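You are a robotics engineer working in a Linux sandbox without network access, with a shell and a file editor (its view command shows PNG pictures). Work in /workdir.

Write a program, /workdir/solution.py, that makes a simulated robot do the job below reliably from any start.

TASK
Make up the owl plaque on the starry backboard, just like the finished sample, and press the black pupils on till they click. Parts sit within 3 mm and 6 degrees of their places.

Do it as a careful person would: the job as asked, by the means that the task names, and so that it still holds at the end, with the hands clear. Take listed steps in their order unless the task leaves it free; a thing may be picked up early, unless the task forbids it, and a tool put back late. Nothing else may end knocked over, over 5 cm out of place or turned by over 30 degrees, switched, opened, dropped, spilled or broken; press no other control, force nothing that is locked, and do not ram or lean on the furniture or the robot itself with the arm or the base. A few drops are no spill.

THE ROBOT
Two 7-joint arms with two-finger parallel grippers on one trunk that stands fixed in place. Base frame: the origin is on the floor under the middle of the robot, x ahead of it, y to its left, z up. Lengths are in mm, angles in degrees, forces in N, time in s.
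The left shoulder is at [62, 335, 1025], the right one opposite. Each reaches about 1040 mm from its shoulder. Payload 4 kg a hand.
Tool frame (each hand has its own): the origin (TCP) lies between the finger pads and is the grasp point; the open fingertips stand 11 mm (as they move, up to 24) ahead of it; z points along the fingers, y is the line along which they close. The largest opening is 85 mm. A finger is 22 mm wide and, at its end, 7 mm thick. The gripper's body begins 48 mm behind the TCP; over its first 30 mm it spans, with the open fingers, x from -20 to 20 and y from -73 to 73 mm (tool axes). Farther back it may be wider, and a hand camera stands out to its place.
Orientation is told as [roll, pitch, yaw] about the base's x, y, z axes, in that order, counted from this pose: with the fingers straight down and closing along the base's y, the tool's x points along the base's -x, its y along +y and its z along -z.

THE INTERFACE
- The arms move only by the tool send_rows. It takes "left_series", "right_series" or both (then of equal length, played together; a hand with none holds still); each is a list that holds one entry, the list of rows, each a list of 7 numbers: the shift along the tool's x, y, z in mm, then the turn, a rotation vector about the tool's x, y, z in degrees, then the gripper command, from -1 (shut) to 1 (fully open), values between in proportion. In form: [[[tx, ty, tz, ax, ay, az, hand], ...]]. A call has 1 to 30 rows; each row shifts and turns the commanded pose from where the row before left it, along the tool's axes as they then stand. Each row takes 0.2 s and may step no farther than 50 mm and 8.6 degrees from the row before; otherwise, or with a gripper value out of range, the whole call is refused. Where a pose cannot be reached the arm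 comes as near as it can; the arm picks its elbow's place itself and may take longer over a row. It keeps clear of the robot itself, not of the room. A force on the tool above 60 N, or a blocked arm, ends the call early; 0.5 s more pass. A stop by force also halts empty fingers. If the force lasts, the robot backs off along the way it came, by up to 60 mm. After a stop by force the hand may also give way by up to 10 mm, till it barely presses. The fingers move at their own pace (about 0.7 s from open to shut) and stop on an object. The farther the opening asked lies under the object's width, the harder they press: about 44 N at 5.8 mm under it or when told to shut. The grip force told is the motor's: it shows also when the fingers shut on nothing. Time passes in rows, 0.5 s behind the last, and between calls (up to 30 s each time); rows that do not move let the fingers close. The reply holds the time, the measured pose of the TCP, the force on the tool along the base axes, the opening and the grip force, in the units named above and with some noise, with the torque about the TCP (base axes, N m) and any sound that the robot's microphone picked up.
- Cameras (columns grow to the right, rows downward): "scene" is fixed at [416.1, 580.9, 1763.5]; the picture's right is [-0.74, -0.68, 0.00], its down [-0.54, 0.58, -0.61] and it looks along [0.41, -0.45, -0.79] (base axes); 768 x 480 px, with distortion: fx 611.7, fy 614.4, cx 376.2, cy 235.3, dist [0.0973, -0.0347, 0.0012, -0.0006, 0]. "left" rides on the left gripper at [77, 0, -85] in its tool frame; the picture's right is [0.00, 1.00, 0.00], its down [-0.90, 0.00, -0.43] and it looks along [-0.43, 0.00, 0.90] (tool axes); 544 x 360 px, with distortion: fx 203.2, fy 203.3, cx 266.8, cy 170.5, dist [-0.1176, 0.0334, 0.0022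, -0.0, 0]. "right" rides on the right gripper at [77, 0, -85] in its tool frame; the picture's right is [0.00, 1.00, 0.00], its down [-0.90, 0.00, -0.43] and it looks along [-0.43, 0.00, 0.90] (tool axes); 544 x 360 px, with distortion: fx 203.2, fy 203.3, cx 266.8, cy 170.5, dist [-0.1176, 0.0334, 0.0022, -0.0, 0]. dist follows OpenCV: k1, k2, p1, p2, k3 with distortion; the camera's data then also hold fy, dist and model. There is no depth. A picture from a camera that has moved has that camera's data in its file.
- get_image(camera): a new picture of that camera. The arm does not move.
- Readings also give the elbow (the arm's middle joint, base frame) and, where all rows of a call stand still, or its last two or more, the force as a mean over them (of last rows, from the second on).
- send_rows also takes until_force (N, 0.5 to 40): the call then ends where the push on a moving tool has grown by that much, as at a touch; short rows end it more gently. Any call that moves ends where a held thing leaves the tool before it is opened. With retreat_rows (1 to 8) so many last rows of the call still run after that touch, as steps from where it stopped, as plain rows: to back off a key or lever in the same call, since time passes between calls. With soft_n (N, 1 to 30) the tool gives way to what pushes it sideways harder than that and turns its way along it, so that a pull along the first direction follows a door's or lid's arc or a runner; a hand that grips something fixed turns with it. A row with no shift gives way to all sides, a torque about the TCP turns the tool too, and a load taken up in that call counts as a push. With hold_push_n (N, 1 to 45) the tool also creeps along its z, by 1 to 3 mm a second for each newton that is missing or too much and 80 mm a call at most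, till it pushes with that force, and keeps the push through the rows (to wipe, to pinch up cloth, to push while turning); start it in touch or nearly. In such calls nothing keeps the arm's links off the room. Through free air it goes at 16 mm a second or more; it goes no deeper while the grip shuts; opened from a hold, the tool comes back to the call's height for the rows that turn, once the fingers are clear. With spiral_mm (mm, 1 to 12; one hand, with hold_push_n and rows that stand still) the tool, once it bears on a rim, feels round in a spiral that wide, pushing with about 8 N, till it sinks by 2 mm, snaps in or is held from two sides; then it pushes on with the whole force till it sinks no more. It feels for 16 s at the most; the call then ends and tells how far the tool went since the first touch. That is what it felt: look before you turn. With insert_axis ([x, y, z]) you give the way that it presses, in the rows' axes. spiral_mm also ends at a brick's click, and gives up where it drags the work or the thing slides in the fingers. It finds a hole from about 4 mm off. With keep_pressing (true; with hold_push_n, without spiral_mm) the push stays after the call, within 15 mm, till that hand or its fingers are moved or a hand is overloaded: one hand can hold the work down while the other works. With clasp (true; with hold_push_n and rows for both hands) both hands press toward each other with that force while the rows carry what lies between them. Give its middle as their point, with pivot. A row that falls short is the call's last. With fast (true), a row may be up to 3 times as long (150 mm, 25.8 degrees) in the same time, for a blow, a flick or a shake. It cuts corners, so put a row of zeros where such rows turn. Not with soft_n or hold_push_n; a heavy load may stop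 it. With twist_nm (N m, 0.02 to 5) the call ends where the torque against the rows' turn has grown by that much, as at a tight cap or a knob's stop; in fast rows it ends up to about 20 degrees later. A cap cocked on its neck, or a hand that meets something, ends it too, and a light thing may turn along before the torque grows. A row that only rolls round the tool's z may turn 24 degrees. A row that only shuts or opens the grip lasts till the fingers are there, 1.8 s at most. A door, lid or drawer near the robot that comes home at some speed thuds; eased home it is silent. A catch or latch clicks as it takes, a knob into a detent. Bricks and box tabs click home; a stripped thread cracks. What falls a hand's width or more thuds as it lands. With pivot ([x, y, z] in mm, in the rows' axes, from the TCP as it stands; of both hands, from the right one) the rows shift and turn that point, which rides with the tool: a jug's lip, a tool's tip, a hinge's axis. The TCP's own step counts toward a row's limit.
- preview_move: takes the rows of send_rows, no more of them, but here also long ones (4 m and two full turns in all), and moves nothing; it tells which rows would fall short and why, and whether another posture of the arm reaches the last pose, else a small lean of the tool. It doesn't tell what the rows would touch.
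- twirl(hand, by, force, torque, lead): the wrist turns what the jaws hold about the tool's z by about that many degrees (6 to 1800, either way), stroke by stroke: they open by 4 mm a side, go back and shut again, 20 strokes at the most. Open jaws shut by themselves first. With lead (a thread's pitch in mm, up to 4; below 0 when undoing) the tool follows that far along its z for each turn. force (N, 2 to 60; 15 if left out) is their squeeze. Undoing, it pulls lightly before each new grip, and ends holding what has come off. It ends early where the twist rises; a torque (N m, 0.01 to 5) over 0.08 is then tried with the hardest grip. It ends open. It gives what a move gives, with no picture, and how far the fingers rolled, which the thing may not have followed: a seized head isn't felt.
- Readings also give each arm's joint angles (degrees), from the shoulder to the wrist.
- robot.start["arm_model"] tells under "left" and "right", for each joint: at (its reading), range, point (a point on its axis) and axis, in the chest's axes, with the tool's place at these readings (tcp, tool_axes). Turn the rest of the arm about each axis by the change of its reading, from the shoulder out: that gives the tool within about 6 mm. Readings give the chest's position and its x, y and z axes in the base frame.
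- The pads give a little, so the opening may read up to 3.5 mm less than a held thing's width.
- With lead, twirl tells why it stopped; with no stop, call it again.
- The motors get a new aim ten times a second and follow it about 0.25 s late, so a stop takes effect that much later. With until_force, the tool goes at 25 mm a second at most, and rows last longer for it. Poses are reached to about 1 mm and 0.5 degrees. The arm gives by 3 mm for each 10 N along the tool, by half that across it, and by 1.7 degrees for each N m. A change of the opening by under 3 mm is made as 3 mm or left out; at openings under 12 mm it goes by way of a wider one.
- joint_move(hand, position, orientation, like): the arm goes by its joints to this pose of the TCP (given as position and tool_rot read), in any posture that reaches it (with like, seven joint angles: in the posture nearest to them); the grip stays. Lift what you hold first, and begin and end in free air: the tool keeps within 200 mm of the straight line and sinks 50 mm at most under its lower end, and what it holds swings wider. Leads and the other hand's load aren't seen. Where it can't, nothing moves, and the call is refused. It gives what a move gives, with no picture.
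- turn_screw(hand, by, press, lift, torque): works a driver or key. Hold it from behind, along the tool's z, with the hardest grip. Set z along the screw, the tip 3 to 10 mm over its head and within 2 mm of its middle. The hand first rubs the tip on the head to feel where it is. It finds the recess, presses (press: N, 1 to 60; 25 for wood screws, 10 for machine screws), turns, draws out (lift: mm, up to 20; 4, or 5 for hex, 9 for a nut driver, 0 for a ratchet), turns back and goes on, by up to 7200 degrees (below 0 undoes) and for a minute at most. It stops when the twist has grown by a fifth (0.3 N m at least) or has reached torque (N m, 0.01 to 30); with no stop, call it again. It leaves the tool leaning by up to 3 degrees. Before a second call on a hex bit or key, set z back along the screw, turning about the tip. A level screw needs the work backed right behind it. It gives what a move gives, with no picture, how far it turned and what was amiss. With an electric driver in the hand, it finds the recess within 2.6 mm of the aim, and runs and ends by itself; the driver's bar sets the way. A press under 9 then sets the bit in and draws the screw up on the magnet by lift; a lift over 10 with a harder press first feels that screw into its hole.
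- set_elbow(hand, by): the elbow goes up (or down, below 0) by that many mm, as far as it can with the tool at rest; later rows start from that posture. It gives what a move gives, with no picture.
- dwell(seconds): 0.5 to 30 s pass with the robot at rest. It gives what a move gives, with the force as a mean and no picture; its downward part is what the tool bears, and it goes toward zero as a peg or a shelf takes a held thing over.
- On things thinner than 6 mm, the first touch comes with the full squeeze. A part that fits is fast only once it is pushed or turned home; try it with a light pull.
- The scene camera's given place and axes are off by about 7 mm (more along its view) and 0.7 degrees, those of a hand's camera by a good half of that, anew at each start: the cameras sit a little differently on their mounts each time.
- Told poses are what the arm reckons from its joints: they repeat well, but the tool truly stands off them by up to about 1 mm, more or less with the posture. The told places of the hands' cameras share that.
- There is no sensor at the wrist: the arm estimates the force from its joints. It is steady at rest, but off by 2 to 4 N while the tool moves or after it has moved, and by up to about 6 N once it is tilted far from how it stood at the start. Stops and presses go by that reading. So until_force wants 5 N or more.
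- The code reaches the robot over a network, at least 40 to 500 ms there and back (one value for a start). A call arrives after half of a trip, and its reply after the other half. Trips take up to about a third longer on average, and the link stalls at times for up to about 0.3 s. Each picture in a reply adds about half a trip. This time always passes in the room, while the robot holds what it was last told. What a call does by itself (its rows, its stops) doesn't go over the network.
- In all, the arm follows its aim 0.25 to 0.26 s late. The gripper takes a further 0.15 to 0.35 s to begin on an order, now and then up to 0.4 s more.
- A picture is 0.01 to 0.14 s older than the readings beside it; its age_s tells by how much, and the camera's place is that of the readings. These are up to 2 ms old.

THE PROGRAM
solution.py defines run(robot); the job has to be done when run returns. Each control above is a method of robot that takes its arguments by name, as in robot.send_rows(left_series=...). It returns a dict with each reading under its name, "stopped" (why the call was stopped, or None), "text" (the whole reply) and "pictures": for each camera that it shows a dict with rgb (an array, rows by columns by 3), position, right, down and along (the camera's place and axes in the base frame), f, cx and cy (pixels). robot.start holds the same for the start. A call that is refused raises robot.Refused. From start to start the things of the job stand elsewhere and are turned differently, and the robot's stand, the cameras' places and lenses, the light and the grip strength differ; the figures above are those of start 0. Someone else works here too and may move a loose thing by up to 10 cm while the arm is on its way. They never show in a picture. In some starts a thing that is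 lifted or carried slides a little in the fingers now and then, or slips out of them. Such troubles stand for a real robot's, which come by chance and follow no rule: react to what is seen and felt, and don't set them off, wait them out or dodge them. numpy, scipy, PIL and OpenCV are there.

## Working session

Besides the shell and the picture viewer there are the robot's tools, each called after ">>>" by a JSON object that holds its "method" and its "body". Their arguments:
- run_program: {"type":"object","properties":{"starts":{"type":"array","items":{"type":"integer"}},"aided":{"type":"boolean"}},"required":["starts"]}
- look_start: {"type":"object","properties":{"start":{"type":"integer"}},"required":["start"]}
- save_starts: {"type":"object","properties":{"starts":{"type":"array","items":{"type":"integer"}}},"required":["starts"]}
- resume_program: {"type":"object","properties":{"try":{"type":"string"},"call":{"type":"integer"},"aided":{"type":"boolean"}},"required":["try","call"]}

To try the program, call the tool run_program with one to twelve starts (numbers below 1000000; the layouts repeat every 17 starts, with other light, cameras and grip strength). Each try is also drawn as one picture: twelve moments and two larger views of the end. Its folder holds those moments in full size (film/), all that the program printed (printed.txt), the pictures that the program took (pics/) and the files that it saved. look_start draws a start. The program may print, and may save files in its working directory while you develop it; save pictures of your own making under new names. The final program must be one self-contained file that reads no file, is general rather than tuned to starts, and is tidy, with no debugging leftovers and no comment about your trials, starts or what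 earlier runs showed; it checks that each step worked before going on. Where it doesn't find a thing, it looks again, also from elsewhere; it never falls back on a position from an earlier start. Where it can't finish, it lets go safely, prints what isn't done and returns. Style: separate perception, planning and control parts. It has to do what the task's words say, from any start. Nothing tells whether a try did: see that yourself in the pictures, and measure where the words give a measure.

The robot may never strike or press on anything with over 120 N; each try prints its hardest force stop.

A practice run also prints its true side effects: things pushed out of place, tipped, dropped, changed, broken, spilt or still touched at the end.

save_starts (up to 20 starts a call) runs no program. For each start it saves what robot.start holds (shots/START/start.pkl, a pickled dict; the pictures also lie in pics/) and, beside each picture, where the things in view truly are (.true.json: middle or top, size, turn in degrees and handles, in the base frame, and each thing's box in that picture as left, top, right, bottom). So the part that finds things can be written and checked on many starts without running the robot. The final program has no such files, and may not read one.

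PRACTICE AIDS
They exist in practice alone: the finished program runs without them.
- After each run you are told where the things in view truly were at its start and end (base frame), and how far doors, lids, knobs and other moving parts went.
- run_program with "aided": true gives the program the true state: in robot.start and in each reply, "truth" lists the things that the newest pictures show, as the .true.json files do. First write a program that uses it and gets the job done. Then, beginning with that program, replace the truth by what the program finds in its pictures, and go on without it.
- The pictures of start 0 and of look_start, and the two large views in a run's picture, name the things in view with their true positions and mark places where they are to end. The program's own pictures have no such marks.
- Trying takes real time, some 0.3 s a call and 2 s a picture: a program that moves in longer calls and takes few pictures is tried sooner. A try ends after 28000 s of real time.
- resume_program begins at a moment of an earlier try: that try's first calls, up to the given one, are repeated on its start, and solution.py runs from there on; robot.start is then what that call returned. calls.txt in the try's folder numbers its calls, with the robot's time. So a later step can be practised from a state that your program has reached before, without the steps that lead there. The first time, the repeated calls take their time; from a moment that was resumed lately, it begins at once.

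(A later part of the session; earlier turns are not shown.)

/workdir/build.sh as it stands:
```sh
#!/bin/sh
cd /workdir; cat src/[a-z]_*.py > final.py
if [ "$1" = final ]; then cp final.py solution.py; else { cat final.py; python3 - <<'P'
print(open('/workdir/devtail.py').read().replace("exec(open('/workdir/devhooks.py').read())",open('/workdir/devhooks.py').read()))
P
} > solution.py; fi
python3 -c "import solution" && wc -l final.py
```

```bash
cd /workdir && cat src/c_planning.py
```

```text
# ======================================================================================
# Planning: what lies where, what the arms reach, which grip to take and which way to go
# ======================================================================================

TIP_CLEARANCE = 1.3
OPEN_EXTRA = (16.0, 10.0)
RELEASE_EXTRA = 6.0
LEAST_ENGAGEMENT = 6.0
LOOK_HEIGHT = 55.0
TILT_COSTS = {0: 0.0, 8: 0.3, 16: 1.1, 24: 2.6, 30: 4.0, -8: 0.8, -16: 2.5}
REGRIP_COST = 3.0
PUSH_OPENINGS = {WING: 13, BODY: 20, HEART: 16, BEAK: 11, EYE: 16}


@dataclass(eq=False)
class Part:
    """A loose part."""
    kind: Kind
    pose: np.ndarray

    @property
    def askew(self):
        """Whether it lies on or leans against something."""
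        return self.pose[2, 3] > 2.5 or lean_of(self.pose) > 6


class Scene:
    """What is known of the table: the loose parts, those on their pegs (posed in the backboard's frame)
    and those that have left the pose they were last seen in. Heights count from the table's top."""

    def __init__(self):
        self.board = None
        self.loose = []
        self.seated = {}
        self.lost = []
        self.bare = Raster(8.0)
        self.clutter = Raster(8.0)

    def plaque(self):
        """Each seated part as (kind, pose)."""
        return [(place.kind, self.board @ pose) for place, pose in self.seated.items()]

    def things(self, without=None):
        """Each known thing as (kind, pose)."""
        board = [] if self.board is None else [(BOARD, self.board)]
        return board + self.plaque() + [(part.kind, part.pose) for part in self.loose if part is not without]

    def relief(self, margin, without=None):
        """The height of the known things, widened by a margin."""
        prisms = []
        for kind, pose in self.things(without):
            for outline, top in [(piece, kind.height) for piece in kind.pieces] + kind.pegs:
                corners = apply(pose, at_height(outline, top))
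                prisms.append((corners[:, 2].max(), corners))
        raster = Raster(1.0)
        for top, corners in sorted(prisms, key=lambda prism: prism[0]):
            raster.paint(corners, top)
        return raster.grown(margin)

    def is_free(self, pose):
        return self.relief(2).at(pose[:3, 3]) == 0

    def goal(self, place):
        """A place's pose. The beak's peg stands on the head, which has some play on its own pegs."""
        if place.kind is not BEAK:
            return self.board @ place.pose
        head = next(other for other in self.seated if other.kind is HEAD)
        return self.board @ levelled(self.seated[head], head.pose[2, 3]) @ inv(head.pose) @ place.pose

    def lose(self, part):
        self.loose.remove(part)
        self.lost.append(part)

    def sits_at(self, place, pose):
        """Whether a part at this pose is on the pegs of a place, though maybe not all the way down."""
        offset = inv(self.board @ place.pose) @ pose
        turned = abs(wrap(yaw_of(offset), place.kind.period)) if place.kind.period else 0
        return (norm(offset[:2, 3]) < 2.5 and turned < 5 and -4 < offset[2, 3] < place.peg_length - 1.5
                and lean_of(offset) < 9)

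    def add(self, kind, pose):
        """Enters a part that was missing, as seated if it has come to lie on its pegs."""
        for place in self.open_places():
            if place.kind is kind and self.sits_at(place, pose):
                self.seated[place] = inv(self.board) @ pose
                return
        part = Part(kind, pose)
        self.loose.append(part if part.askew else Part(kind, levelled(pose, 0)))

    def open_places(self):
        """The empty places that can be filled now."""
        names = {place.name for place in self.seated}
        return [place for place in PLACES if place not in self.seated and names.issuperset(place.needs)]

    def free_spots(self, radius, without=None):
        """Points with bare cloth all round them."""
        centres = self.bare.centres()
        free = (self.bare.values > 0) & (self.relief(4, without).at(centres) == 0)
        room = cv2.distanceTransform(np.uint8(free), cv2.DIST_L2, 5) * self.bare.cell
        return centres[::3, ::3][room[::3, ::3] > radius]

    def missing(self, kind):
        """How many parts of a kind are neither seated nor known to lie somewhere."""
        return (sum(place.kind is kind and place not in self.seated for place in PLACES)
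                - sum(part.kind is kind for part in self.loose))


class Reach:
    """What one arm reaches in comfort, judged by where its wrist comes to lie."""
    UPPER_ARM, FOREARM, HAND = 420.7, 314.4, 309.5

    def __init__(self, shoulder):
        self.shoulder = shoulder

    def to_wrist(self, tool):
        return tool[:3, 3] - self.HAND * tool[:3, 2] - self.shoulder

    def bearing(self, position):
        return np.degrees(np.arctan2(position[1] - self.shoulder[1], position[0] - self.shoulder[0]))

    def winding(self, tool):
        """How far the hand is turned from having its camera on the far side."""
        return wrap(heading_and_tilt(tool)[0] - self.bearing(tool[:3, 3]))

    def strain(self, tool):
        """A cost for an awkward pose; infinite for one out of reach."""
        wrist = self.to_wrist(tool)
        length, winding = norm(wrist), abs(self.winding(tool))
        if not 300 < length < 718 or winding > 140:
            return np.inf
        droop = np.arccos((length ** 2 + self.FOREARM ** 2 - self.UPPER_ARM ** 2) / (2 * length * self.FOREARM))
        pitch = np.arcsin(wrist[2] / length) - droop
        forearm = np.r_[wrist[:2] / norm(wrist[:2]) * np.cos(pitch), np.sin(pitch)]
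        bend = np.degrees(np.arccos(forearm @ tool[:3, 2]))
        if not 18 < bend < 110:
            return np.inf
        return ((max(length - 660, 0) / 55) ** 2 + (max(400 - length, 0) / 80) ** 2
                + (max(35 - bend, 0) / 12) ** 2 + (winding / 140) ** 4)

    def headroom(self, tool):
        """How far the tool can rise straight up."""
        wrist = self.to_wrist(tool)
        return max(np.sqrt(max(729 ** 2 - wrist[:2] @ wrist[:2], 0)) - wrist[2], 0)

    def working_strain(self, tool):
        """The strain of a pose that the hand also has to rise from."""
        return self.strain(tool) if self.headroom(tool) > LOOK_HEIGHT else np.inf


def cloud(xs, ys, zs, spacing):
    lines = [np.linspace(low, high, 2 + int((high - low) / spacing)) for low, high in (xs, ys)]
    return np.stack(np.meshgrid(*lines, zs), -1).reshape(-1, 3)


HAND_BODY = np.vstack([cloud((-20, 20), (-73, 73), (-48,), 10), cloud((-45, 45), (-75, 75), (-78,), 14),
                       cloud((45, 100), (-35, 35), (-66, -100), 12), cloud((-48, 48), (-48, 48), (-130, -190), 16)])


def hand_cloud(opening, closing_to=None):
    """Points on the underside of the hand; with closing_to, also on the pads' way there."""
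    half, tip = opening / 2, fingertip(opening)
    inner = half if closing_to is None else closing_to / 2
    across = (-PAD_HALF_WIDTH, PAD_HALF_WIDTH)
    finger = np.vstack([cloud(across, (inner, half + PAD_THICKNESS), (fingertip(2 * inner), tip - 6), 3),
                        cloud(across, (half, half + 13), (tip - 16, tip - 28), 4),
                        cloud((-18, 18), (half, half + 30), (tip - 42,), 6)])
    return np.vstack([finger, finger * [1, -1, 1], HAND_BODY])


def intrusion(raster, tool, points):
    """How deep points of the tool dip into a height map; negative if they stay over it."""
    world = apply(tool, points)
    return (raster.at(world) - world[:, 2]).max()


@dataclass(eq=False)
class Hold:
    """One way for one arm to hold a part: the tool's pose in the part's frame."""
    side: str
    width: float
    tool: np.ndarray
    cost: float


def holds_for(grips, sides, lifts=(0,)):
    """Each grip, either way round, at each tilt and lift. A tilted pad grips near its lower corner."""
    for side, grip, turn, tilt, lift in product(sides, grips, (90, -90), TILT_COSTS, lifts):
        tool = tool_pose((0, 0, 0), grip.angle + turn, tilt)
        low_side = -1 if tilt >= 0 else 1
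        inset = min(PAD_HALF_WIDTH, 1.7 / np.tan(np.radians(abs(tilt) + 1e-3)))
        middle = frame(grip.x, grip.y, grip.height + TIP_CLEARANCE + lift, grip.angle + turn)
        corner = apply(tool, (low_side * PAD_HALF_WIDTH, 0, fingertip(grip.width - 1)))
        tool[:3, 3] = apply(middle, (low_side * inset, 0, 0)) - corner
        yield Hold(side, grip.width, tool, grip.cost + TILT_COSTS[tilt] + lift / 2)


def alike_poses(kind, pose):
    """The poses in which a part looks the same."""
    return [pose @ frame(yaw=yaw) for yaw in np.arange(0, 360, kind.period or 15)]


@dataclass
class Transfer:
    """A planned pick, and where the part is to be set down on the way if it needs a second grip."""
    part: Part
    hold: Hold
    opening: float
    cost: float
    stopover: np.ndarray = None


class Planner:
    """Chooses grips and ways for the scene as it is known now, leaving out the part in question."""

    def __init__(self, scene, reaches, part=None):
        self.scene, self.reaches, self.part = scene, reaches, part

    @cached_property
    def close_relief(self):
        return self.scene.relief(1, self.part)

    @cached_property
    def wide_relief(self):
        return self.scene.relief(4, self.part)

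    @cached_property
    def clutter(self):
        return self.scene.clutter.grown(8)

    def clutter_cost(self, tool, points):
        depth = intrusion(self.clutter, tool, points)
        return 0.0 if depth < 0 else 2 + min(depth, 100) / 25

    def pick_cost(self, hold, pose):
        """The cost of taking a part that lies at pose, and the opening to do it with."""
        tool = pose @ hold.tool
        strain = self.reaches[hold.side].working_strain(tool)
        if strain < np.inf:
            for squeeze, (extra, relief) in enumerate(zip(OPEN_EXTRA, (self.wide_relief, self.close_relief))):
                opening = min(hold.width + extra, FULL_OPENING)
                points = hand_cloud(opening, hold.width)
                if intrusion(relief, tool, points) < 0:
                    return strain + 1.5 * squeeze + self.clutter_cost(tool, points), opening
        return np.inf, FULL_OPENING

    def release_height(self, hold, pose):
        """How far over pose the part has to be let go, for the fingers to miss its neighbours."""
        points = hand_cloud(min(hold.width + RELEASE_EXTRA, FULL_OPENING), hold.width)
        depth = intrusion(self.close_relief, pose @ hold.tool, points)
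        return depth + TIP_CLEARANCE if depth > 0.3 else 0.0

    def seat_cost(self, hold, place, pose):
        tool = pose @ hold.tool
        strain = self.reaches[hold.side].working_strain(tool)
        if strain == np.inf:
            return np.inf
        height = self.release_height(hold, pose)
        if height > 0 and place.peg_length - height < LEAST_ENGAGEMENT:
            return np.inf
        return strain + height / 4 + self.clutter_cost(tool, HAND_BODY)

    def best_seat(self, hold, place):
        """The cost of seating a part held this way, and which of its alike poses to aim for."""
        options = [(self.seat_cost(hold, place, pose), pose) for pose in alike_poses(place.kind, self.scene.goal(place))]
        return min(options, key=lambda option: option[0])

    def transfer(self, place, favoured):
        """The cheapest way to bring the part to a place, or None. favoured(hold) prices a change of plan."""
        kind, askew = self.part.kind, self.part.askew
        holds = list(holds_for(kind.grips, self.reaches, (0, 2, 4) if askew else (0,)))
        picks = {hold: self.pick_cost(hold, self.part.pose) for hold in holds}
        pick_costs = {hold: picks[hold][0] + hold.cost + favoured(hold) for hold in holds}
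        seat_costs, known = {}, {}
        for hold in holds:
            key = hold if kind.period else (hold.side, hold.cost)
            if key not in known:
                known[key] = self.best_seat(hold, place)[0]
            seat_costs[hold] = known[key]
        hold = min(holds, key=lambda h: pick_costs[h] + seat_costs[h])
        best = Transfer(self.part, hold, picks[hold][1], np.inf if askew else pick_costs[hold] + seat_costs[hold])
        firsts = sorted(holds, key=pick_costs.get)[:6]
        seconds = sorted(holds, key=lambda h: seat_costs[h] + h.cost)[:6]
        second_costs = {h: seat_costs[h] + h.cost + REGRIP_COST for h in seconds}
        if pick_costs[firsts[0]] + second_costs[seconds[0]] < best.cost:
            cost, hold, stopover = self.stopover({h: pick_costs[h] for h in firsts}, second_costs)
            if cost < best.cost:
                best = Transfer(self.part, hold, picks[hold][1], cost, stopover)
        return best if best.cost < np.inf else None

    def push(self, place):
        """The easiest way to set the fingertips on a seated part, on both sides of its pegs."""
        kind = place.kind
        grip = Grip(0, 0, 90 if kind is BEAK else 0, PUSH_OPENINGS.get(kind, 0), height=kind.height)
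        pose = self.scene.goal(place)

        def cost(hold):
            tool, points = pose @ hold.tool, hand_cloud(hold.width)
            blocked = max(intrusion(self.close_relief, tool, points), 0)
            return hold.cost + self.reaches[hold.side].working_strain(tool) + blocked + self.clutter_cost(tool, points)

        return min(holds_for([grip], self.reaches), key=cost)

    def stopover(self, firsts, seconds):
        """A free pose on the table where one of the first holds can hand the part to one of the second."""
        kind = self.part.kind
        spots = self.scene.free_spots(kind.radius + 22, self.part)
        detours = norm(spots - self.part.pose[:2, 3], axis=1) + norm(spots - self.scene.board[:2, 3], axis=1)
        shortest = np.argsort(detours + np.maximum(spots[:, 0] - 550, 0))[:120:3]
        options = []
        for index, yaw in product(shortest, range(0, 360, 30)):
            pose = frame(*spots[index], 0, yaw)
            costs = [{h: cost + self.reaches[h.side].working_strain(pose @ h.tool) for h, cost in holds.items()}
                     for holds in (firsts, seconds)]
            first, second = (min(cost, key=cost.get) for cost in costs)
            options.append((detours[index] / 1000, costs[0][first] + costs[1][second], first, second, pose))
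        best = (np.inf, None, None)
        for detour, _, first, second, pose in sorted(options, key=lambda option: option[0] + option[1])[:40]:
            cost = detour + firsts[first] + seconds[second] + sum(self.pick_cost(h, pose)[0] for h in (first, second))
            if cost < best[0]:
                best = (cost, first, pose)
        return best

    def route(self, side, start, goal, turn, points):
        """The two upper corners of the lowest clear way from start to goal, for a tool made of points."""
        allowed = max(-5, *(intrusion(self.clutter, end, points) + 5 for end in (start, goal)))
        obstacles = Raster(1.0, np.maximum(self.wide_relief.values, THICKNESS))
        lowest = min(start[2, 3], goal[2, 3])
        ways = []
        for floor in np.arange(lowest, max(lowest + 1, 270), 4):
            corners = [raised(end, np.clip(floor - end[2, 3], 0, self.reaches[side].headroom(end)))
                       for end in (start, goal)]
            worst = max(max(intrusion(obstacles, tool, points) + 7,
                            (intrusion(self.clutter, tool, points) - allowed) / 10)
                        for tool in between(*corners, turn, 6, 3))
            if worst <= 0:
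                return corners
            ways.append((worst, corners))
        return min(ways, key=lambda way: way[0])[1]

    def viewpoint(self, side, target, winding, height):
        """A pose from which the hand's camera sees a target, drawn toward the shoulder till it is in reach."""
        reach = self.reaches[side]
        bearing = reach.bearing(target)
        for back, tilt in product(range(0, 400, 15), (0, 12, 24) if abs(winding) < 50 else (0,)):
            under = apply(frame(*target[:2], 0, bearing), (-back, 0, 0))
            tool = tool_pose(under + [0, 0, height], bearing + winding, tilt)
            tool[:2, 3] -= tool[:2, 0] * 45 + tool[:2, 2] * height
            while intrusion(self.clutter, tool, hand_cloud(FULL_OPENING)) > -15:
                tool = raised(tool, 20)
            if reach.strain(tool) < 1.5:
                return tool
        return None


def between(start, goal, turn, shift_step, turn_step):
    """Poses from start to goal, the heading changing by turn, in steps no longer than those given."""
    rest = untwist(inv(frame(yaw=turn) @ start) @ goal)[3:]
    count = int(max(norm(goal[:3, 3] - start[:3, 3]) / shift_step, (abs(turn) + norm(rest)) / turn_step)) + 1
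    poses = []
    for share in np.linspace(0, 1, count + 1):
        pose = frame(yaw=share * turn) @ start @ twist([0, 0, 0, *(share * rest)])
        pose[:3, 3] = (1 - share) * start[:3, 3] + share * goal[:3, 3]
        poses.append(pose)
    return poses
```

```bash
cd /workdir && cat src/e_job.py
```

```text
# ======================================================================================
# The job
# ======================================================================================

SURVEY_HEIGHT = 280.0
SURVEY_STATIONS = [(500, 130, 0), (610, 130, 8), (720, 130, 18), (720, 400, 18), (610, 400, 8), (500, 400, 0)]
REST = (380, 480, 290)
CALIBRATION_VIEWS = [(0, 130), (-80, 110), (0, 70), (80, 110)]
INSPECTION_VIEWS = [(-80, 110), (0, 130), (80, 110)]
SURE_SCORE = 0.45
BOARD_SPREAD = (3, 3, 0.6, 0.15, 0.15, 1.5)
GRIPPED_SPREAD = (1.5, 0.7, 0.4, 0.2, 0.2, 4)
HELD_SPREAD = (0.5, 0.2, 0.3, 0.3, 0.6, 0.5)
SLID_SPREAD = (4, 0.3, 2, 0.5, 6, 1)
ASKEW_SPREAD = (1.5, 1.5, 1, 2, 2, 2)
SEATED_SPREAD = (0.4, 0.4, 4, 1.5, 1.5, 2)
SEATING_FORCES = (6, 12, 18)
CLICKING_FORCES = (6, 14, 20, 26, 32)
HOME_GAP = 1.3
ATTEMPTS = 8


class Job:
    def __init__(self, robot):
        self.arms = {side: Arm(robot, side) for side in ("left", "right")}
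        self.scene = Scene()
        self.resting = set()
        self.vacated = []
        self.home = set()

    # ---- Moving about ----

    def planner(self, part=None):
        return Planner(self.scene, {side: arm.reach for side, arm in self.arms.items()}, part)

    def travel(self, arm, goal):
        """Takes a hand to a goal, once the other one is out of the way."""
        for other in self.arms.values():
            if other is not arm:
                self.rest(other)
        self.resting.discard(arm.side)
        self.go(arm, goal)

    def go(self, arm, goal):
        """Takes a hand, open unless it holds a part, to a goal over everything in its way."""
        load = arm.load
        points = hand_cloud(arm.opening if load else FULL_OPENING)
        if load:
            kind = load.part.kind
            points = np.vstack([points, apply(load.pose, np.vstack([kind.footprint, kind.edges[0] * [1, 1, 0]]))])
        else:
            arm.aim_grip(FULL_OPENING)
        corners = self.planner(load and load.part).route(arm.side, arm.pose, goal, arm.turn_to(goal), points)
        arm.move(*corners, goal, step=25 if load else 40)

    def rest(self, arm):
        if arm.side not in self.resting:
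            self.go(arm, tool_pose(np.multiply(REST, (1, arm.outward, 1)), 0))
            self.resting.add(arm.side)

    def arm_for(self, pose):
        """The arm to look at a pose with: the nearer one, or the one at work if it is near enough."""
        return min(self.arms.values(), key=lambda arm: -arm.outward * pose[1, 3] + 200 * (arm.side in self.resting))

    def tour(self, arm, target, stations):
        """Views of a target pose from each (winding, height) that is in reach."""
        for winding, height in stations:
            tool = self.planner().viewpoint(arm.side, target[:3, 3], winding, height)
            if tool is not None:
                self.travel(arm, tool)
                yield arm.look()

    # ---- Getting to know the table ----

    def survey(self):
        """Pictures of the whole table, each with the arm that took it."""
        shots = []
        for arm, (x, y, tilt) in product(self.arms.values(), SURVEY_STATIONS):
            self.travel(arm, tool_pose((x, arm.outward * y, SURVEY_HEIGHT), 0, tilt))
            shots.append((arm, arm.shoot()))
        return shots

    def prepare(self):
        """Finds the backboard, calibrates both cameras on it and maps the table."""
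        for arm in self.arms.values():
            arm.rise(max(SURVEY_HEIGHT - arm.pose[2, 3], 0))
        for arm in sorted(self.arms.values(), key=lambda arm: -arm.outward * arm.pose[1, 3]):
            self.rest(arm)
        shots = self.survey()
        views = [arm.view(shot) for arm, shot in shots]
        boards = agreed_sightings(views, BOARD)
        if not boards:
            raise Setback("the backboard is not in sight")
        self.scene.board = boards[0].pose
        self.scene.bare, self.scene.clutter = map_clutter(views, [(BOARD, self.scene.board)])
        for arm in reversed(self.arms.values()):
            self.feel_table(arm)
            self.calibrate(arm)
        self.take_stock([arm.view(shot) for arm, shot in shots])

    def take_stock(self, views):
        """Takes the best sightings for the parts that are missing, the large parts first, and maps the rest."""
        scene = self.scene
        for kind in KINDS:
            for sighting in agreed_sightings(views, kind) if scene.missing(kind) else []:
                refuted = any(part.kind is kind and gap(part.pose, sighting.pose) < 20 for part in self.vacated)
                if scene.missing(kind) and sighting.score > 0.3 and scene.is_free(sighting.pose) and not refuted:
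                    scene.loose.append(Part(kind, sighting.pose))
        scene.bare, scene.clutter = map_clutter(views, scene.things())

    def feel_table(self, arm):
        """Finds the table's height with the shut fingertips, on bare cloth near the backboard."""
        tools = [tool_pose((*spot, 70), arm.reach.bearing(spot)) for spot in self.scene.free_spots(45)]
        tools.sort(key=lambda tool: gap(tool, self.scene.board) + 200 * arm.reach.strain(tool))
        for tool in tools[:16:4]:
            self.travel(arm, tool)
            if arm.look().share_of("cloth", EYE, levelled(arm.pose, 0)) < 0.95:
                continue
            arm.grip(0)
            arm.lower(22, step=5)
            touched = arm.lower(50, force=5, step=2)
            if touched:
                arm.table_height += apply(arm.pose, (0, 0, fingertip(0)))[2]
            arm.rise(60)
            if touched:
                return
        raise Setback("there is no bare place to feel the table")

    def calibrate(self, arm):
        """Finds how the hand's camera really sits, from views of the stars."""
        for _ in range(3):
            views = list(self.tour(arm, self.scene.board, CALIBRATION_VIEWS))
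            found = [(view, board) for view, board in zip(views, map(recognise_board, views)) if board is not None]
            if found:
                self.scene.board = levelled(found[-1][1], 0)
            if len(found) >= 3:
                mount, board, misfit = calibrate(*zip(*found))
                if misfit < 0.8:
                    arm.mount, self.scene.board = mount, board
                    return
        raise Setback(f"the {arm.side} camera could not be calibrated")

    # ---- Keeping up with the table ----

    def notice(self, view, wanted):
        """Updates the loose parts in a close view. The wanted part counts as lost unless it is seen."""
        scene = self.scene
        if wanted.askew:
            sighting = fit([view], wanted.kind, wanted.pose, ASKEW_SPREAD)
            wanted.pose = sighting.pose
            if sighting.score < 0.35:
                scene.lose(wanted)
        for kind in KINDS:
            shown = [part for part in scene.loose if part.kind is kind and not part.askew and (
                part is wanted or view.share_seen(kind, part.pose) > 0.9 and gap(part.pose, view.camera) < 200)]
            sightings = [s for s in detect(view, kind) if s.score > SURE_SCORE] if shown else []
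            for part in shown:
                near = [s for s in sightings if gap(s.pose, part.pose) < 15]
                if near:
                    part.pose = levelled(near[0].pose, 0)
                elif part is wanted or view.share_of("cloth", kind, part.pose) > 0.4:
                    scene.lose(part)

    def search(self, kind, near):
        """Looks for a missing part round a pose, from three sides. It may lie on other things."""
        scene = self.scene
        views = list(self.tour(self.arm_for(near), near, INSPECTION_VIEWS))
        if gap(near, scene.board) < 200:
            any(self.track_board(view) for view in reversed(views))
        for sighting in locate([view.unexplained(scene.things()) for view in views], kind, near):
            known = any(other is kind and gap(pose, sighting.pose) < 10 for other, pose in scene.things())
            if scene.missing(kind) and sighting.score > SURE_SCORE and not known:
                scene.add(kind, sighting.pose)

    def find_lost(self):
        """Looks for each part that has left its pose, since it may lie in the way."""
        while self.scene.lost:
            part = self.scene.lost.pop()
            self.vacated.append(part)
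            if self.scene.missing(part.kind):
                self.search(part.kind, part.pose)

    def find_anywhere(self, kind):
        """Looks for a missing part on the backboard, and then all over the table."""
        self.search(kind, self.scene.board)
        if self.scene.missing(kind):
            self.take_stock([arm.view(shot) for arm, shot in self.survey()])
        if self.scene.missing(kind):
            raise Setback(f"no {kind.name} is in sight")

    def track_board(self, view):
        """Updates the backboard's pose from a view, if it is about where it was. Tells whether it is."""
        sighting = fit([view.behind(self.scene.plaque())], BOARD, self.scene.board, BOARD_SPREAD)
        if sighting.score > 0.55:
            self.scene.board = sighting.pose
        return sighting.score > 0.55

    def find_board(self, arm):
        """Looks for a backboard that has been moved, and gives a view of it."""
        arm.rise(40)
        for view in self.tour(arm, self.scene.board, CALIBRATION_VIEWS):
            board = recognise_board(view)
            if board is not None:
                self.scene.board = levelled(board, 0)
                return view
        raise Setback("the backboard is not where it was")

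    # ---- Taking a part ----

    def plan(self, place, current):
        """The best transfer of any loose part of the right kind, staying with the current one if it will do."""
        parts = [part for part in self.scene.loose if part.kind is place.kind]
        options = []
        for part in [part for part in parts if part.askew] or parts:
            def favoured(hold, part=part):
                kept = current is not None and current.part is part and self.hovers(part, hold)
                return (0 if kept else 0.7) + (0.3 if hold.side in self.resting else 0)

            options.append(self.planner(part).transfer(place, favoured))
        if not any(options):
            raise Setback(f"there is no way to take the {place.kind.name}")
        return min(filter(None, options), key=lambda transfer: transfer.cost)

    def hovers(self, part, hold):
        """Whether a hand hangs over a part, about ready for a hold."""
        step = untwist(inv(self.arms[hold.side].pose) @ raised(part.pose @ hold.tool, LOOK_HEIGHT))
        return norm(step[:3]) < 20 and norm(step[3:]) < 7

    def approach(self, place):
        """Plans, goes over the part and looks, till the plan holds for what is seen there."""
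        transfer = None
        for _ in range(5):
            earlier, transfer = transfer, self.plan(place, transfer)
            arm, part = self.arms[transfer.hold.side], transfer.part
            if earlier is not None and earlier.part is part and self.hovers(part, transfer.hold):
                return arm, transfer
            self.travel(arm, raised(part.pose @ transfer.hold.tool, LOOK_HEIGHT))
            self.notice(arm.look(), part)
            if part not in self.scene.loose:
                break
        raise Setback(f"the {place.kind.name} is not where it was seen")

    def pick(self, arm, transfer):
        """Grips a part, and sees how it sits in the fingers."""
        part, hold = transfer.part, transfer.hold
        tool = part.pose @ hold.tool
        arm.aim_grip(transfer.opening)
        arm.move(raised(tool, 18), step=10)
        arm.settle(raised(tool, 18), tolerance=0.6)
        touched = arm.lower(arm.pose[2, 3] - tool[2, 3], step=3)
        height = arm.pose[2, 3] - tool[2, 3]
        if touched and height > (3.5 if part.askew else 2):
            raise Setback(f"the fingers met something over the {part.kind.name}")
        if abs(height) > 0.6 and not (touched and part.askew):
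            arm.move(tool)
        arm.grip(0)
        if not max(hold.width - 5, 2) < arm.opening < hold.width + 2.5:
            raise Setback(f"the grip on the {part.kind.name} is {arm.opening:.0f} mm wide")
        pose = inv(arm.pose) @ part.pose if part.askew else self.see_grip(arm.look(), part, hold)
        arm.load = Load(part, hold, pose, arm.opening)

    @staticmethod
    def see_grip(view, part, hold):
        """The pose in the tool's frame of a part that the fingers have just centred."""
        jaws = frame(*view.tool[:2, 3], 0, heading_and_tilt(view.tool)[0])
        off_centre = (inv(jaws) @ part.pose @ hold.tool)[1, 3]
        centred = jaws @ frame(y=-off_centre) @ inv(jaws) @ part.pose
        sighting = fit([view], part.kind, centred, GRIPPED_SPREAD, jaws, (4, 2.5, 1.5, 1.5))
        if sighting.score < SURE_SCORE:
            raise Setback(f"the {part.kind.name} does not sit in the fingers as planned")
        return inv(view.tool) @ sighting.pose

    @staticmethod
    def check_grip(view, load):
        """Updates a held part's pose, which may have slid in the fingers on the way."""
        kind, start, axes = load.part.kind, view.tool @ load.pose, view.tool @ frame(z=load.pose[2, 3])
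        kept = fit([view], kind, start, HELD_SPREAD, axes, (4, 2.5, 1.5, 1.5))
        slid = fit([view], kind, start, SLID_SPREAD, axes, (10, 8, 6, 4, 2.5, 1.5, 1.5))
        sighting = slid if slid.score > kept.score + 0.15 else kept
        if sighting.score < SURE_SCORE:
            raise Setback(f"the {kind.name} has slid in the fingers")
        load.pose = inv(view.tool) @ sighting.pose

    # ---- Putting a part down ----

    def carry(self, arm, pose):
        self.travel(arm, pose @ inv(arm.load.pose))

    @staticmethod
    def let_go(arm):
        """Opens a little, and leaves straight upward."""
        arm.load = None
        arm.grip(min(arm.opening + 1 + RELEASE_EXTRA, FULL_OPENING))
        arm.rise(20, step=7)
        arm.aim_grip(FULL_OPENING)
        arm.rise(LOOK_HEIGHT - 20, step=10)

    def set_down(self, arm, pose):
        self.carry(arm, raised(pose, 18))
        arm.press(18, TOUCH_FORCE)
        arm.load.part.pose = levelled(arm.pose @ arm.load.pose, 0)
        self.let_go(arm)

    def line_up(self, arm, place):
        """Brings a held part over its pegs, by one picture of both. Gives the pose that it is to end in."""
        load = arm.load
        for _ in range(3):
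            cost, goal = self.planner(load.part).best_seat(load.actual_hold, place)
            if cost == np.inf:
                raise Setback(f"the {place.name} cannot be seated as it is held")
            turn = inv(self.scene.goal(place)) @ goal
            self.carry(arm, raised(goal, place.peg_length + 5))
            view = arm.look()
            self.check_grip(view, load)
            if self.track_board(view.behind([(load.part.kind, view.tool @ load.pose)])):
                goal = self.scene.goal(place) @ turn
                arm.settle(raised(goal, place.peg_length + 2.5) @ inv(load.pose))
                return goal
            self.find_board(arm)
        raise Setback("the backboard does not stay in place")

    def insert(self, arm, place, goal):
        """Pushes a lined-up part down its pegs, as far as the fingers can follow. Gives the way that is left."""
        release = self.planner(arm.load.part).release_height(arm.load.actual_hold, goal)
        clicks = arm.clicks

        def height():
            return (inv(goal) @ arm.pose @ arm.load.pose)[2, 3]

        for force in CLICKING_FORCES if place.kind is PUPIL else SEATING_FORCES:
            if release:
                arm.lower(height() - release, force, step=2)
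            else:
                arm.press(height(), force)
            if force > TOUCH_FORCE and height() > place.peg_length - 2.5:
                break
            if place.kind is PUPIL and arm.clicks > clicks:
                return 0.0
            if place.kind is not PUPIL and height() < release + HOME_GAP:
                break
        return max(height(), HOME_GAP) if place.kind is PUPIL else height()

    def seat(self, arm, place):
        """Puts a held part on its pegs."""
        part = arm.load.part
        for _ in range(3):
            goal = self.line_up(arm, place)
            left = self.insert(arm, place, goal)
            if left < place.peg_length - 2.5:
                self.scene.loose.remove(part)
                self.scene.seated[place] = inv(self.scene.board) @ goal
                self.let_go(arm)
                self.verify(arm, place)
                if left < HOME_GAP:
                    self.home.add(place)
                return
            arm.rise(7)
        raise Setback(f"the {place.name} does not go on its pegs")

    def verify(self, arm, place):
        """Checks by a picture that a part has stayed on its pegs."""
        scene = self.scene
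        view = arm.look()
        if not self.track_board(view):
            view = self.find_board(arm)
        sighting = fit([view], place.kind, scene.board @ scene.seated[place], SEATED_SPREAD)
        if sighting.score > SURE_SCORE and scene.sits_at(place, sighting.pose):
            scene.seated[place] = inv(scene.board) @ sighting.pose
            return
        scene.lost.append(Part(place.kind, scene.board @ scene.seated.pop(place)))
        raise Setback(f"the {place.name} is not seen on its pegs")

    def push_home(self, place):
        """Presses a part that is on its pegs with the fingertips, till it is felt to be down or clicks."""
        hold = self.planner().push(place)
        arm = self.arms[hold.side]
        self.travel(arm, raised(self.scene.goal(place) @ hold.tool, LOOK_HEIGHT))
        self.verify(arm, place)
        tool = raised(self.scene.goal(place) @ hold.tool, -TIP_CLEARANCE)
        arm.grip(hold.width)
        arm.move(raised(tool, place.peg_length + 3), step=10)
        arm.settle(raised(tool, place.peg_length + 3), tolerance=0.6)
        clicks = arm.clicks
        for force in CLICKING_FORCES if place.kind is PUPIL else SEATING_FORCES:
            arm.press(arm.pose[2, 3] - tool[2, 3], force)
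            down = arm.clicks > clicks or arm.pose[2, 3] - tool[2, 3] < HOME_GAP + 0.5
            if arm.clicks > clicks or down and place.kind is not PUPIL:
                break
        arm.rise(place.peg_length + 3, step=7)
        self.let_go(arm)
        self.verify(arm, place)
        if not down:
            raise Setback(f"the {place.name} does not go all the way down")
        self.home.add(place)

    # ---- The whole ----

    def fill(self, place):
        """Brings a part to a place, with a change of grip on the way where one is needed."""
        for _ in range(4):
            arm, transfer = self.approach(place)
            self.pick(arm, transfer)
            if transfer.stopover is None:
                return self.seat(arm, place)
            self.set_down(arm, transfer.stopover)
        raise Setback(f"no grip will do for the {place.name}")

    def free_hand(self, arm):
        """Gets a hand empty and clear: a part that it still holds is laid on bare cloth."""
        load = arm.load
        if arm.holding:
            arm.rise(20)
            spot = self.planner(load.part).stopover({load.hold: 0}, {load.hold: 0})[2]
            return self.set_down(arm, load.part.pose if spot is None else spot)
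        if load:
            load.part.pose = levelled(arm.pose @ load.pose, 0)
            self.scene.lose(load.part)
        if arm.side not in self.resting:
            self.let_go(arm)

    def attempt(self, step, *arguments):
        """Does a step. After a setback it frees the hands and gives False."""
        try:
            step(*arguments)
            return True
        except Setback as setback:
            print(f"Setback: {setback}.")
        for arm in [*self.arms.values()] * 2:
            try:
                if arm.load or arm.command < 1:
                    self.free_hand(arm)
            except Setback as setback:
                print(f"Setback: {setback}.")
        return False

    def advance(self, place):
        """Takes the next step that a place needs."""
        if self.scene.lost:
            self.find_lost()
        elif place in self.scene.seated:
            self.push_home(place)
        elif any(part.kind is place.kind for part in self.scene.loose):
            self.fill(place)
        else:
            self.find_anywhere(place.kind)

    def assemble(self):
        """Works through the places in order, the pupils last; one that keeps failing waits for the others."""
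        failures = Counter()
        while True:
            due = [place for place in [*self.scene.seated, *self.scene.open_places()]
                   if place not in self.home and failures[place] < ATTEMPTS]
            if not due:
                return
            place = min(due, key=lambda p: (p.kind is PUPIL, failures[p] // 3))
            failures[place] += not self.attempt(self.advance, place)


def run(robot):
    job = Job(robot)
    if any(job.attempt(job.prepare) for _ in range(3)):
        job.assemble()
    for arm in job.arms.values():
        job.attempt(job.rest, arm)
    undone = [place.name for place in PLACES if place not in job.home]
    print(f"Not done: {', '.join(undone)}." if undone else "The owl plaque is complete.")
```

>>> {"method": "resume_program", "body": {"try": "012_start3", "call": 248, "aided": true}}

```text
start 3: the program ran to its end; ended at 618 s after 69 calls; force stops 0; side effects: owl body is still touched; owl heart is still touched; picture: runs/013_start3/film.png
truly, at the start (base frame, mm): starry backboard middle [566.0, -49.0, 777.0], turned 90.0 degrees; wooden branch middle [574.0, 201.0, 764.0], turned 36.0 degrees; wooden owl body middle [569.0, 85.0, 764.0], turned -176.0 degrees; wooden owl head middle [552.0, -236.0, 770.0], turned -18.0 degrees; wooden owl wing middle [444.0, 234.0, 764.0], turned 93.0 degrees; wooden owl wing middle [442.0, -171.0, 764.0], turned 67.0 degrees; wooden owl feet middle [437.0, -239.0, 764.0], turned 5.0 degrees; wooden heart middle [582.0, 348.0, 764.0], turned 142.0 degrees; wooden owl beak middle [465.0, -298.0, 764.0], turned -167.0 degrees; wooden eye disc middle [437.0, 90.0, 764.0], turned 74.0 degrees; wooden eye disc middle [516.0, -364.0, 764.0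], turned 37.0 degrees; pupil button middle [648.0, 392.0, 766.0], turned 172.0 degrees; pupil button middle [585.0, -435.0, 766.0], turned -82.0 degrees; finished owl sample middle [724.0, -466.0, 856.0], turned -107.0 degrees; weighing bowl middle [735.0, -270.0, 783.0], turned -90.0 degrees; cream gift card middle [735.0, 40.0, 760.0], turned -76.0 degrees
truly, at the end (base frame, mm): starry backboard middle [573.0, -45.0, 777.0], turned 93.0 degrees; wooden branch middle [653.0, -41.0, 773.0], turned -87.0 degrees; wooden owl body middle [601.0, -44.0, 773.0], turned -87.0 degrees; wooden owl head middle [525.0, -47.0, 779.0], turned 93.0 degrees; wooden owl wing middle [598.0, 3.0, 773.0], turned 101.0 degrees; wooden owl wing middle [603.0, -90.0, 773.0], turned 85.0 degrees; wooden owl feet middle [653.0, -41.0, 782.0], turned -87.0 degrees; wooden heart middle [601.0, -44.0, 783.0], turned 93.0 degrees; wooden owl beak middle [465.0, -298.0, 764.0], turned -167.0 degrees; wooden eye disc middle [437.0, 90.0, 764.0], turned 74.0 degrees; wooden eye disc middle [516.0, -364.0, 764.0], turned 37.0 degrees; pupil button middle [648.0, 392.0, 766.0], turned 172.0 degrees; pupil button middle [585.0, -435.0, 766.0], turned -82.0 degrees; cream gift card middle [735.0, 40.0, 760.0], turned -76.0 degrees; blue gift card middle [755.0, -105.0, 760.0], turned -99.0 degrees; bag of carded green buttons middle [742.0, 185.0, 765.0], turned -76.0 degrees
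  spiral 2 4.1s xy [0.  3.2] h -11.3 [-0.9, -0.9, 0.2] [([576.0, -48.0], 92.0)] stopped in row 2 (left hand): it sank and bears again, or is held from two sides; the commanded pose is now the measured one ['stopped in row 2 (left hand): it sank and bears again, or is held from two sides; the commanded pose is now the measured one']
(0, 0) pre [0.  0.5] at [0.  0.1] h -11.4 w 40.8
(0.8, 0) pre [1.  0.2] at [ 0.8 -0.4] h -1.5 w 40.8
  spiral 2 17.8s xy [ 2.9 -0.3] h -11.6 [-4.6, -0.9, 11.4] [([579.0, -48.0], 92.0)]  []
(-0.8, 0) pre [-1.1  0.6] at [-1.1  0.3] h -11.6 w 40.8
(0, 0.8) pre [-0.2  0.9] at [0.  0.1] h -11.2 w 40.8
(0, -0.8) pre [ 0.2 -0.9] at [ 0.7 -1.4] h -0.5 w 40.8
  spiral 3 4.3s xy [-1.8  0.9] h -11.8 [-0.1, 1.0, 1.0] [([577.0, -46.0], 93.0)] stopped in row 2 (left hand): it sank and bears again, or is held from two sides; the commanded pose is now the measured one ['stopped in row 2 (left hand): it sank and bears again, or is held from two sides; the commanded pose is now the measured one']
(1.5, 0) pre [1.7 0.6] at [0.5 0. ] h -2.5 w 40.8
  spiral 2 17.8s xy [ 2.9 -0.2] h -11.9 [-2.9, 3.6, 9.0] [([579.0, -46.0], 93.0)]  []
(-1.5, 0) pre [-2.1 -0.3] at [-1.5 -0.2] h -11.9 w 40.8
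(0, 1.5) pre [0.1 1.6] at [0.2 1.2] h -11.9 w 40.8
(0, -1.5) pre [-0.1 -1.5] at [ 0.3 -1.6] h -2.2 w 40.8
  spiral 3 17.7s xy [-3.5 -3.7] h -12.0 [3.4, 0.1, 7.4] [([576.0, -49.0], 92.0)]  []
(1.8, 1.8) pre [1.7 1.8] at [2.  1.5] h -0.5 w 40.8
  spiral 2 17.2s xy [3.1 2.8] h -0.9 [-2.9, -3.0, 8.3] [([572.0, -48.0], 92.0)]  []
(-1.8, -1.8) pre [-1.9 -1.6] at [-1.9 -2. ] h -0.8 w 40.8
  spiral 3 6.9s xy [-2.9  3.9] h -12.1 [-1.4, 0.6, 0.8] [([573.0, -45.0], 93.0)] stopped in row 2 (left hand): it sank and bears again, or is held from two sides; the commanded pose is now the measured one ['stopped in row 2 (left hand): it sank and bears again, or is held from two sides; the commanded pose is now the measured one']
```

```bash
cd /workdir && ./build.sh && cat dev.py devhooks.py devtail.py t9.py t8.py
```

```text
1736 final.py
import pickle,glob,json,time
exec(''.join(open(f).read() for f in sorted(glob.glob('/workdir/src/[a-c]_*.py'))))
def reading(r,h):
    T=np.eye(4); T[:3,:3]=Rotation.from_euler('xyz',r[h+'_tool_rot'],degrees=True).as_matrix()@np.diag([-1.,1,-1]); T[:3,3]=r[h+'_position']; return T
def draw(view,items,name=None,zoom=4,crop=None,pad=25):
    if crop is None:
        P=np.vstack([view.project(apply(T,np.vstack(k.solids))) for k,T in items]); lo=np.maximum(P.min(0)-pad,0).astype(int); hi=np.minimum(P.max(0)+pad,view.size).astype(int)
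    else: lo,hi=np.array(crop[:2]),np.array(crop[2:])
    im=cv2.resize(view.rgb[lo[1]:hi[1],lo[0]:hi[0],::-1],None,fx=zoom,fy=zoom,interpolation=cv2.INTER_CUBIC).copy()
    for k,T in items:
        pts,n,fl,tr=expected_edges(view,k,T); uv=view.project(apply(T,pts)); s=view.sample(view.unhidden,uv)
        for p,q in zip(uv,s): cv2.circle(im,tuple(np.int32(((p-lo+.5)*zoom-.5)*16)),14,(0,0,255) if q>.99 else (255,0,255),-1,cv2.LINE_AA,4)
    if name: cv2.imwrite(name,im)
    return im
def sheet(ims,name,cols=4,w=360,h=300):
    out=np.zeros((h*((len(ims)+cols-1)//cols),w*cols,3),np.uint8)
    for i,im in enumerate(ims):
        s=min(w/im.shape[1],h/im.shape[0]); im=cv2.resize(im,None,fx=s,fy=s,interpolation=cv2.INTER_AREA)[:h,:w]
        out[i//cols*h:i//cols*h+im.shape[0],i%cols*w:i%cols*w+im.shape[1]]=im
    cv2.imwrite(name,out)
def dataset():
    A=pickle.load(open('runs/004_start2/log.pkl','rb')); M={'left':[],'right':[]}; out=[]
    for a,b in zip(A,A[1:]):
        if a[0]=='move' and b[0]!='move': M[b[1]].append(inv(reading(a[2],b[1]))@camera_pose(b[2]['pictures'][b[1]]))
    told={h:M[h][0]@twist(np.mean([untwist(inv(M[h][0])@m) for m in M[h]],0)) for h in M}
    for l in A:
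        if l[0]=='move': continue
        p=l[2]['pictures'][l[1]]; w=42.5*(1+float(l[0][4:])) if l[0].startswith('grip') else 85
        out.append((l[0],l[1],View(p,camera_pose(p)@inv(told[l[1]]),told[l[1]],w)))
    return out
def load(run):
    return pickle.load(open(glob.glob(f'/workdir/runs/{run.rstrip("/")}{"" if run.endswith("/") else "*"}/rec.pkl')[0],'rb'))
def fmt(T): return np.round([*T[:3,3],yaw_of(T)],1).tolist()
def ft(T): return np.round([*T[:3,3],*heading_and_tilt(T)],1).tolist()
def mkview(r,final=None):
    _,side,(p,w),m=r; told,mount,table=(m['told_mount'],m['mount'],m['table']) if final is None else final[side]
    return View(p,raised(camera_pose(p)@inv(told),-table),mount,w)
def mkscene(snap,end):
    s=Scene(); s.board=snap['board']; K={k.name:k for k in KINDS}; P={p.name:p for p in PLACES}
    s.loose=[Part(K[n],T) for n,T in snap['loose']]; s.seated={P[n]:T for n,T in snap['seated']}; s.bare=Raster(8.,end[2]); s.clutter=Raster(8.,end[3]); return s
def trace(R,a=0,b=None):
    for i,r in list(enumerate(R))[a:b]:
        if r[0]=='move':
            h=r[1]; p=r[5]; print(i,h[0],p['t'],ft(r[2]),'err',np.round(r[3][:3,3]-r[2][:3,3],1).tolist(),'F',p[h+'_wrist_force'],'w',p[h+'_grip_width'],'q',[round(q) for q in p[h+'_joint angles']],r[4] or '',(p['stopped'] or '')[:70],{k:v for k,v in p.items() if 'sound' in k or 'heard' in k} or '')
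        elif r[0]=='shot': print(i,'shot',r[3]['by'])
        elif r[0]=='note': print(i,r[1])
def mapim(s):
    c=s.clutter.values; im=cv2.applyColorMap(np.uint8(np.clip(c*1.1,0,255)),cv2.COLORMAP_JET); im[(c==0)]=(60,60,60); im[(s.bare.values>0)&(c==0)]=(150,220,220)
    im=cv2.resize(im,None,fx=8,fy=8,interpolation=cv2.INTER_NEAREST); r=s.relief(0).values; im[:r.shape[0],:r.shape[1]][r>0]=(255,255,255)
    return np.ascontiguousarray(im.transpose(1,0,2)[::-1,::-1])
def notes(R,a=0,b=None,pat=''):
    import re
    for i,r in list(enumerate(R))[a:b]:
        if r[0]=='note' and re.search(pat,r[1]): print(i,r[1])
def fitims(R,pat='',a=0,b=None,zoom=4):
    import re
    K={k.name:k for k in KINDS+[BOARD]}; out=[]; shot=None
    for i,r in list(enumerate(R))[:b]:
        if r[0]=='shot': shot=r
        if r[0]=='fit' and i>=a and re.search(pat,r[1]+' '+r[2]):
            im=draw(mkview(shot),[(K[r[2]],r[4])],zoom=zoom,pad=14); cv2.putText(im,'%d %s %.2f'%(i,r[1],r[5]),(4,int(im.shape[1]/14)),0,im.shape[1]/420,(255,255,255),2); out.append(im)
    return out
def truths(R,pat,a=0,b=None):
    last=None
    for i,r in list(enumerate(R))[a:b]:
        t=r[5].get('truth') if r[0]=='move' else r[3]['truth'] if r[0]=='shot' else None
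        s=[(*map(int,x['centre']),int(x['yaw']),x['tilt']) for x in t or [] if any(p in x['name'] for p in pat.split('|'))]
        if r[0]=='move':
            h=r[1]; p=r[5]; print(i,h[0],p['t'],ft(r[3]),'F',p[h+'_wrist_force'],'w',p[h+'_grip_width'],r[4].get('until_force',''),'STOP' if p['stopped'] else '',p.get('heard') or '',s if s!=last else ''); last=s
        elif r[0]=='note' and 'track_board' not in r[1]: print(i,r[1])
def find(R,pat):
    import re
    return [i for i,r in enumerate(R) if r[0]=='note' and re.search(pat,r[1])]
def lineups(R,a,b,zoom=4,half=60):
    K={k.name:k for k in KINDS}; out=[]
    for i,r in list(enumerate(R))[a:b]:
        if r[0]=='shot' and 'line_up' in r[3]['by']:
            v=mkview(r); f=[x for x in R[i:i+8] if x[0]=='fit']; k=K[f[0][2]]; s=f[1] if f[1][5]>f[0][5]+.15 else f[0]
            im=draw(v,[(k,s[4]),(BOARD,f[2][4])],zoom=2,crop=(100,20,440,300))
            for p in v.project(apply(f[2][4],STARS)):
                cv2.circle(im,tuple(np.int32(((p-(100,20)+.5)*2-.5)*16)),100,(0,255,0),1,cv2.LINE_AA,4)
            cv2.putText(im,'%d %.2f b%.2f'%(i,s[5],f[2][5]),(4,30),0,1,(255,255,255),2); out.append(im)
    return out
_cal=calibrate
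def calibrate(views,boards):
    m0=views[0].mount; m,b,e=_cal(views,boards); _REC.append(('note','cal %s %s misfit %.2f %s %s'%(np.round(untwist(inv(m0)@m),2).tolist(),_fmt(b),e,[len(v.stars) for v in views],[round(float(a.table_height),1) for a in _JOB[0].arms.values()]))); return m,b,e
_fit=fit
def fit(views,kind,start,*a,**k):
    s=_fit(views,kind,start,*a,**k)
    import sys; by=sys._getframe(1).f_code.co_name
    if by not in('detect','locate','<listcomp>'):
        ax=a[1] if len(a)>1 else start
        _REC.append(('fit',by,kind.name,start,s.pose,s.score,a,k))
        _REC.append(('note','  fit %s %s %.2f d=%s'%(by,kind.name,s.score,np.round(untwist(inv(ax)@s.pose@inv(start)@ax),2).tolist())))
    return s
_loc=locate
def locate(views,kind,near):
    r=_loc(views,kind,near); _REC.append(('note','LOCATE %s near %s: %s'%(kind.name,_fmt(near),[(_fmt(s.pose),round(float(lean_of(s.pose))),round(float(s.score),2)) for s in r[:2]]))); return r
def _wrap(cls,name,f):
    g=getattr(cls,name)
    def w(self,*a,**k):
        try: r=g(self,*a,**k)
        except Setback as e:
            if not getattr(e,'noted',0): e.noted=1; _REC.append(('note','SETBACK in %s: %s'%(name,e)))
            raise
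        f(self,r,*a); return r
    setattr(cls,name,w)
_wrap(Job,'plan',lambda j,t,place,*a:_REC.append(('note','PLAN %s %s at %s w%.0f head/tilt %s cost %.1f stop %s'%(place.name,t.hold.side,_fmt(t.part.pose),t.hold.width,np.round(heading_and_tilt(t.part.pose@t.hold.tool)).tolist(),t.cost,None if t.stopover is None else _fmt(t.stopover)))))
_wrap(Job,'verify',lambda j,r,arm,place:_REC.append(('note','SEATED %s %s'%(place.name,np.round(untwist(inv(place.pose)@j.scene.seated[place]),1).tolist()) if place in j.scene.seated else 'NOT SEATED '+place.name)))
_wrap(Job,'insert',lambda j,r,arm,place,goal:_REC.append(('note','INSERT %s left %.1f'%(place.name,r))))
_wrap(Job,'push_home',lambda j,r,place:_REC.append(('note','PUSHED %s'%place.name)))
for _n in('pick','seat','approach','set_down','advance','prepare','free_hand'): _wrap(Job,_n,lambda *a:None)


# ---- dev only ----
import pickle as _pk, time as _time, traceback as _tb
_REC=[]; _run=run; _JOB=[]
def _fmt(T): return np.round([*T[:3,3],yaw_of(T)],1).tolist()
def _note(*a):
    print(*a); _REC.append(('note',' '.join(map(str,a))))
_shoot=Arm.shoot
def _shoot2(self):
    r=self.robot.get_image(camera=self.side); s=(r['pictures'][self.side],self.opening)
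    import inspect
    _REC.append(('shot',self.side,s,dict(told_mount=self.told_mount,mount=self.mount,table=self.table_height,pose=self.pose,by=[f.function for f in inspect.stack()[1:4]],truth=r.get('truth'),scene=_snap())))
    return s
Arm.shoot=_shoot2
def _snap():
    if not _JOB: return None
    s=_JOB[0].scene
    return dict(board=s.board,loose=[(p.kind.name,p.pose) for p in s.loose],seated=[(p.name,T) for p,T in s.seated.items()])
_follow=Arm.follow
def _follow2(self,poses,**o):
    r=_follow(self,poses,**o)
    _REC.append(('move',self.side,poses[-1],self.pose,o,{k:v for k,v in self.reply.items() if k not in('pictures','arm_model')}))
    return r
Arm.follow=_follow2
_init=Job.__init__
def _init2(self,robot): _init(self,robot); _JOB.append(self)
Job.__init__=_init2
exec(open('/workdir/devhooks.py').read())
def run(robot):
    t0=_time.process_time()
    try: _run(robot)
    except Exception: print(_tb.format_exc()[-500:])
    finally:
        j=_JOB[0]; _REC.append(('end',_snap(),j.scene.bare.values,j.scene.clutter.values,{h:(a.told_mount,a.mount,a.table_height) for h,a in j.arms.items()}))
        _pk.dump(_REC,open('rec.pkl','wb')); print('cpu %.0f s, sim %.0f s, %d pictures'%(_time.process_time()-t0,max(a.reply['t'] for a in j.arms.values()),sum(r[0]=='shot' for r in _REC)))
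from dev import *
import sys,re
P={p.name:p for p in PLACES}
rows=[]
for d in sorted(glob.glob(f'runs/{sys.argv[1]}_*'),key=lambda s:int(s.split('start')[1])):
    R=load(d[5:]+'/')
    for i in find(R,'^INSERT'):
        m=re.match(r'INSERT (.*) left (.*)',R[i][1]); pl=P[m[1]]
        j=i
        while not(R[j][0]=='shot' and 'line_up' in R[j][3]['by']): j-=1
        f=[x for x in R[j:j+8] if x[0]=='fit']; s=f[1] if f[1][5]>f[0][5]+.15 else f[0]; v=mkview(R[j]); held=inv(v.tool)@s[4]; B=f[2][4]
        mv=[x for x in R[j:i] if x[0]=='move']; k=[n for n,x in enumerate(mv) if x[4]][0]
        before=mv[k-1][3] if k else R[j][3]['pose']; G=B@pl.pose
        e0=(inv(G)@before@held)[:3,3]; e1=(inv(G)@mv[k][3]@held)[:3,3]; Rz=G[:3,:3]
        miss=float(m[2])>pl.peg_length-2.5; stuck=e1[2]>pl.peg_length-3
        rows.append((miss,stuck,norm(e0[:2]),norm(e1[:2])))
        if stuck and pl.kind is not BEAK: print(d[9:],i,m[1],mv[k][1][0],'MISS' if miss else 'ok  ','n',k,'pre',np.round(Rz@e0,1)[:2],'contact',np.round(Rz@e1,1)[:2],'h %.1f'%(e1[2]-pl.peg_length),'end',np.round(Rz@(inv(G)@mv[-1][3]@held)[:3,3],1)[:2],'z board %.1f'%B[2,3],ft(mv[k][3])[3:])
rows=np.array(rows); print(len(rows),rows.mean(0),np.percentile(rows[:,2],[50,90,99]))
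from dev import *
import sys,re
for d in sorted(glob.glob(f'runs/{sys.argv[1]}_*'),key=lambda s:int(s.split('start')[1])):
    R=load(d[5:]+'/'); out=[]
    for i,r in enumerate(R):
        if r[0]!='note': continue
        m=re.match(r'INSERT (.*) left (.*)',r[1])
        if m and float(m[2])>(12 if m[1]=='body' else 1.25): out.append(f'{i} {m[1]} {m[2]}')
        if 'check_grip' in r[1] and 'check_grip' in str(R[i-2][1]):
            a,b=R[i-3],R[i-1]
            if b[5]>a[5]+.15 or a[5]<.6: out.append(f'{i} SLID {a[2]} {a[5]:.2f} '+r[1].split(a[2])[1])
        if re.match('LOCATE',r[1]): out.append(f'{i} '+r[1].split('), (')[0][7:])
        if re.match('SETBACK',r[1]) and 'no way' not in r[1]: out.append(f'{i} !'+r[1].split(': ',1)[1][4:])
    print(d[9:],'|',' | '.join(out))
```

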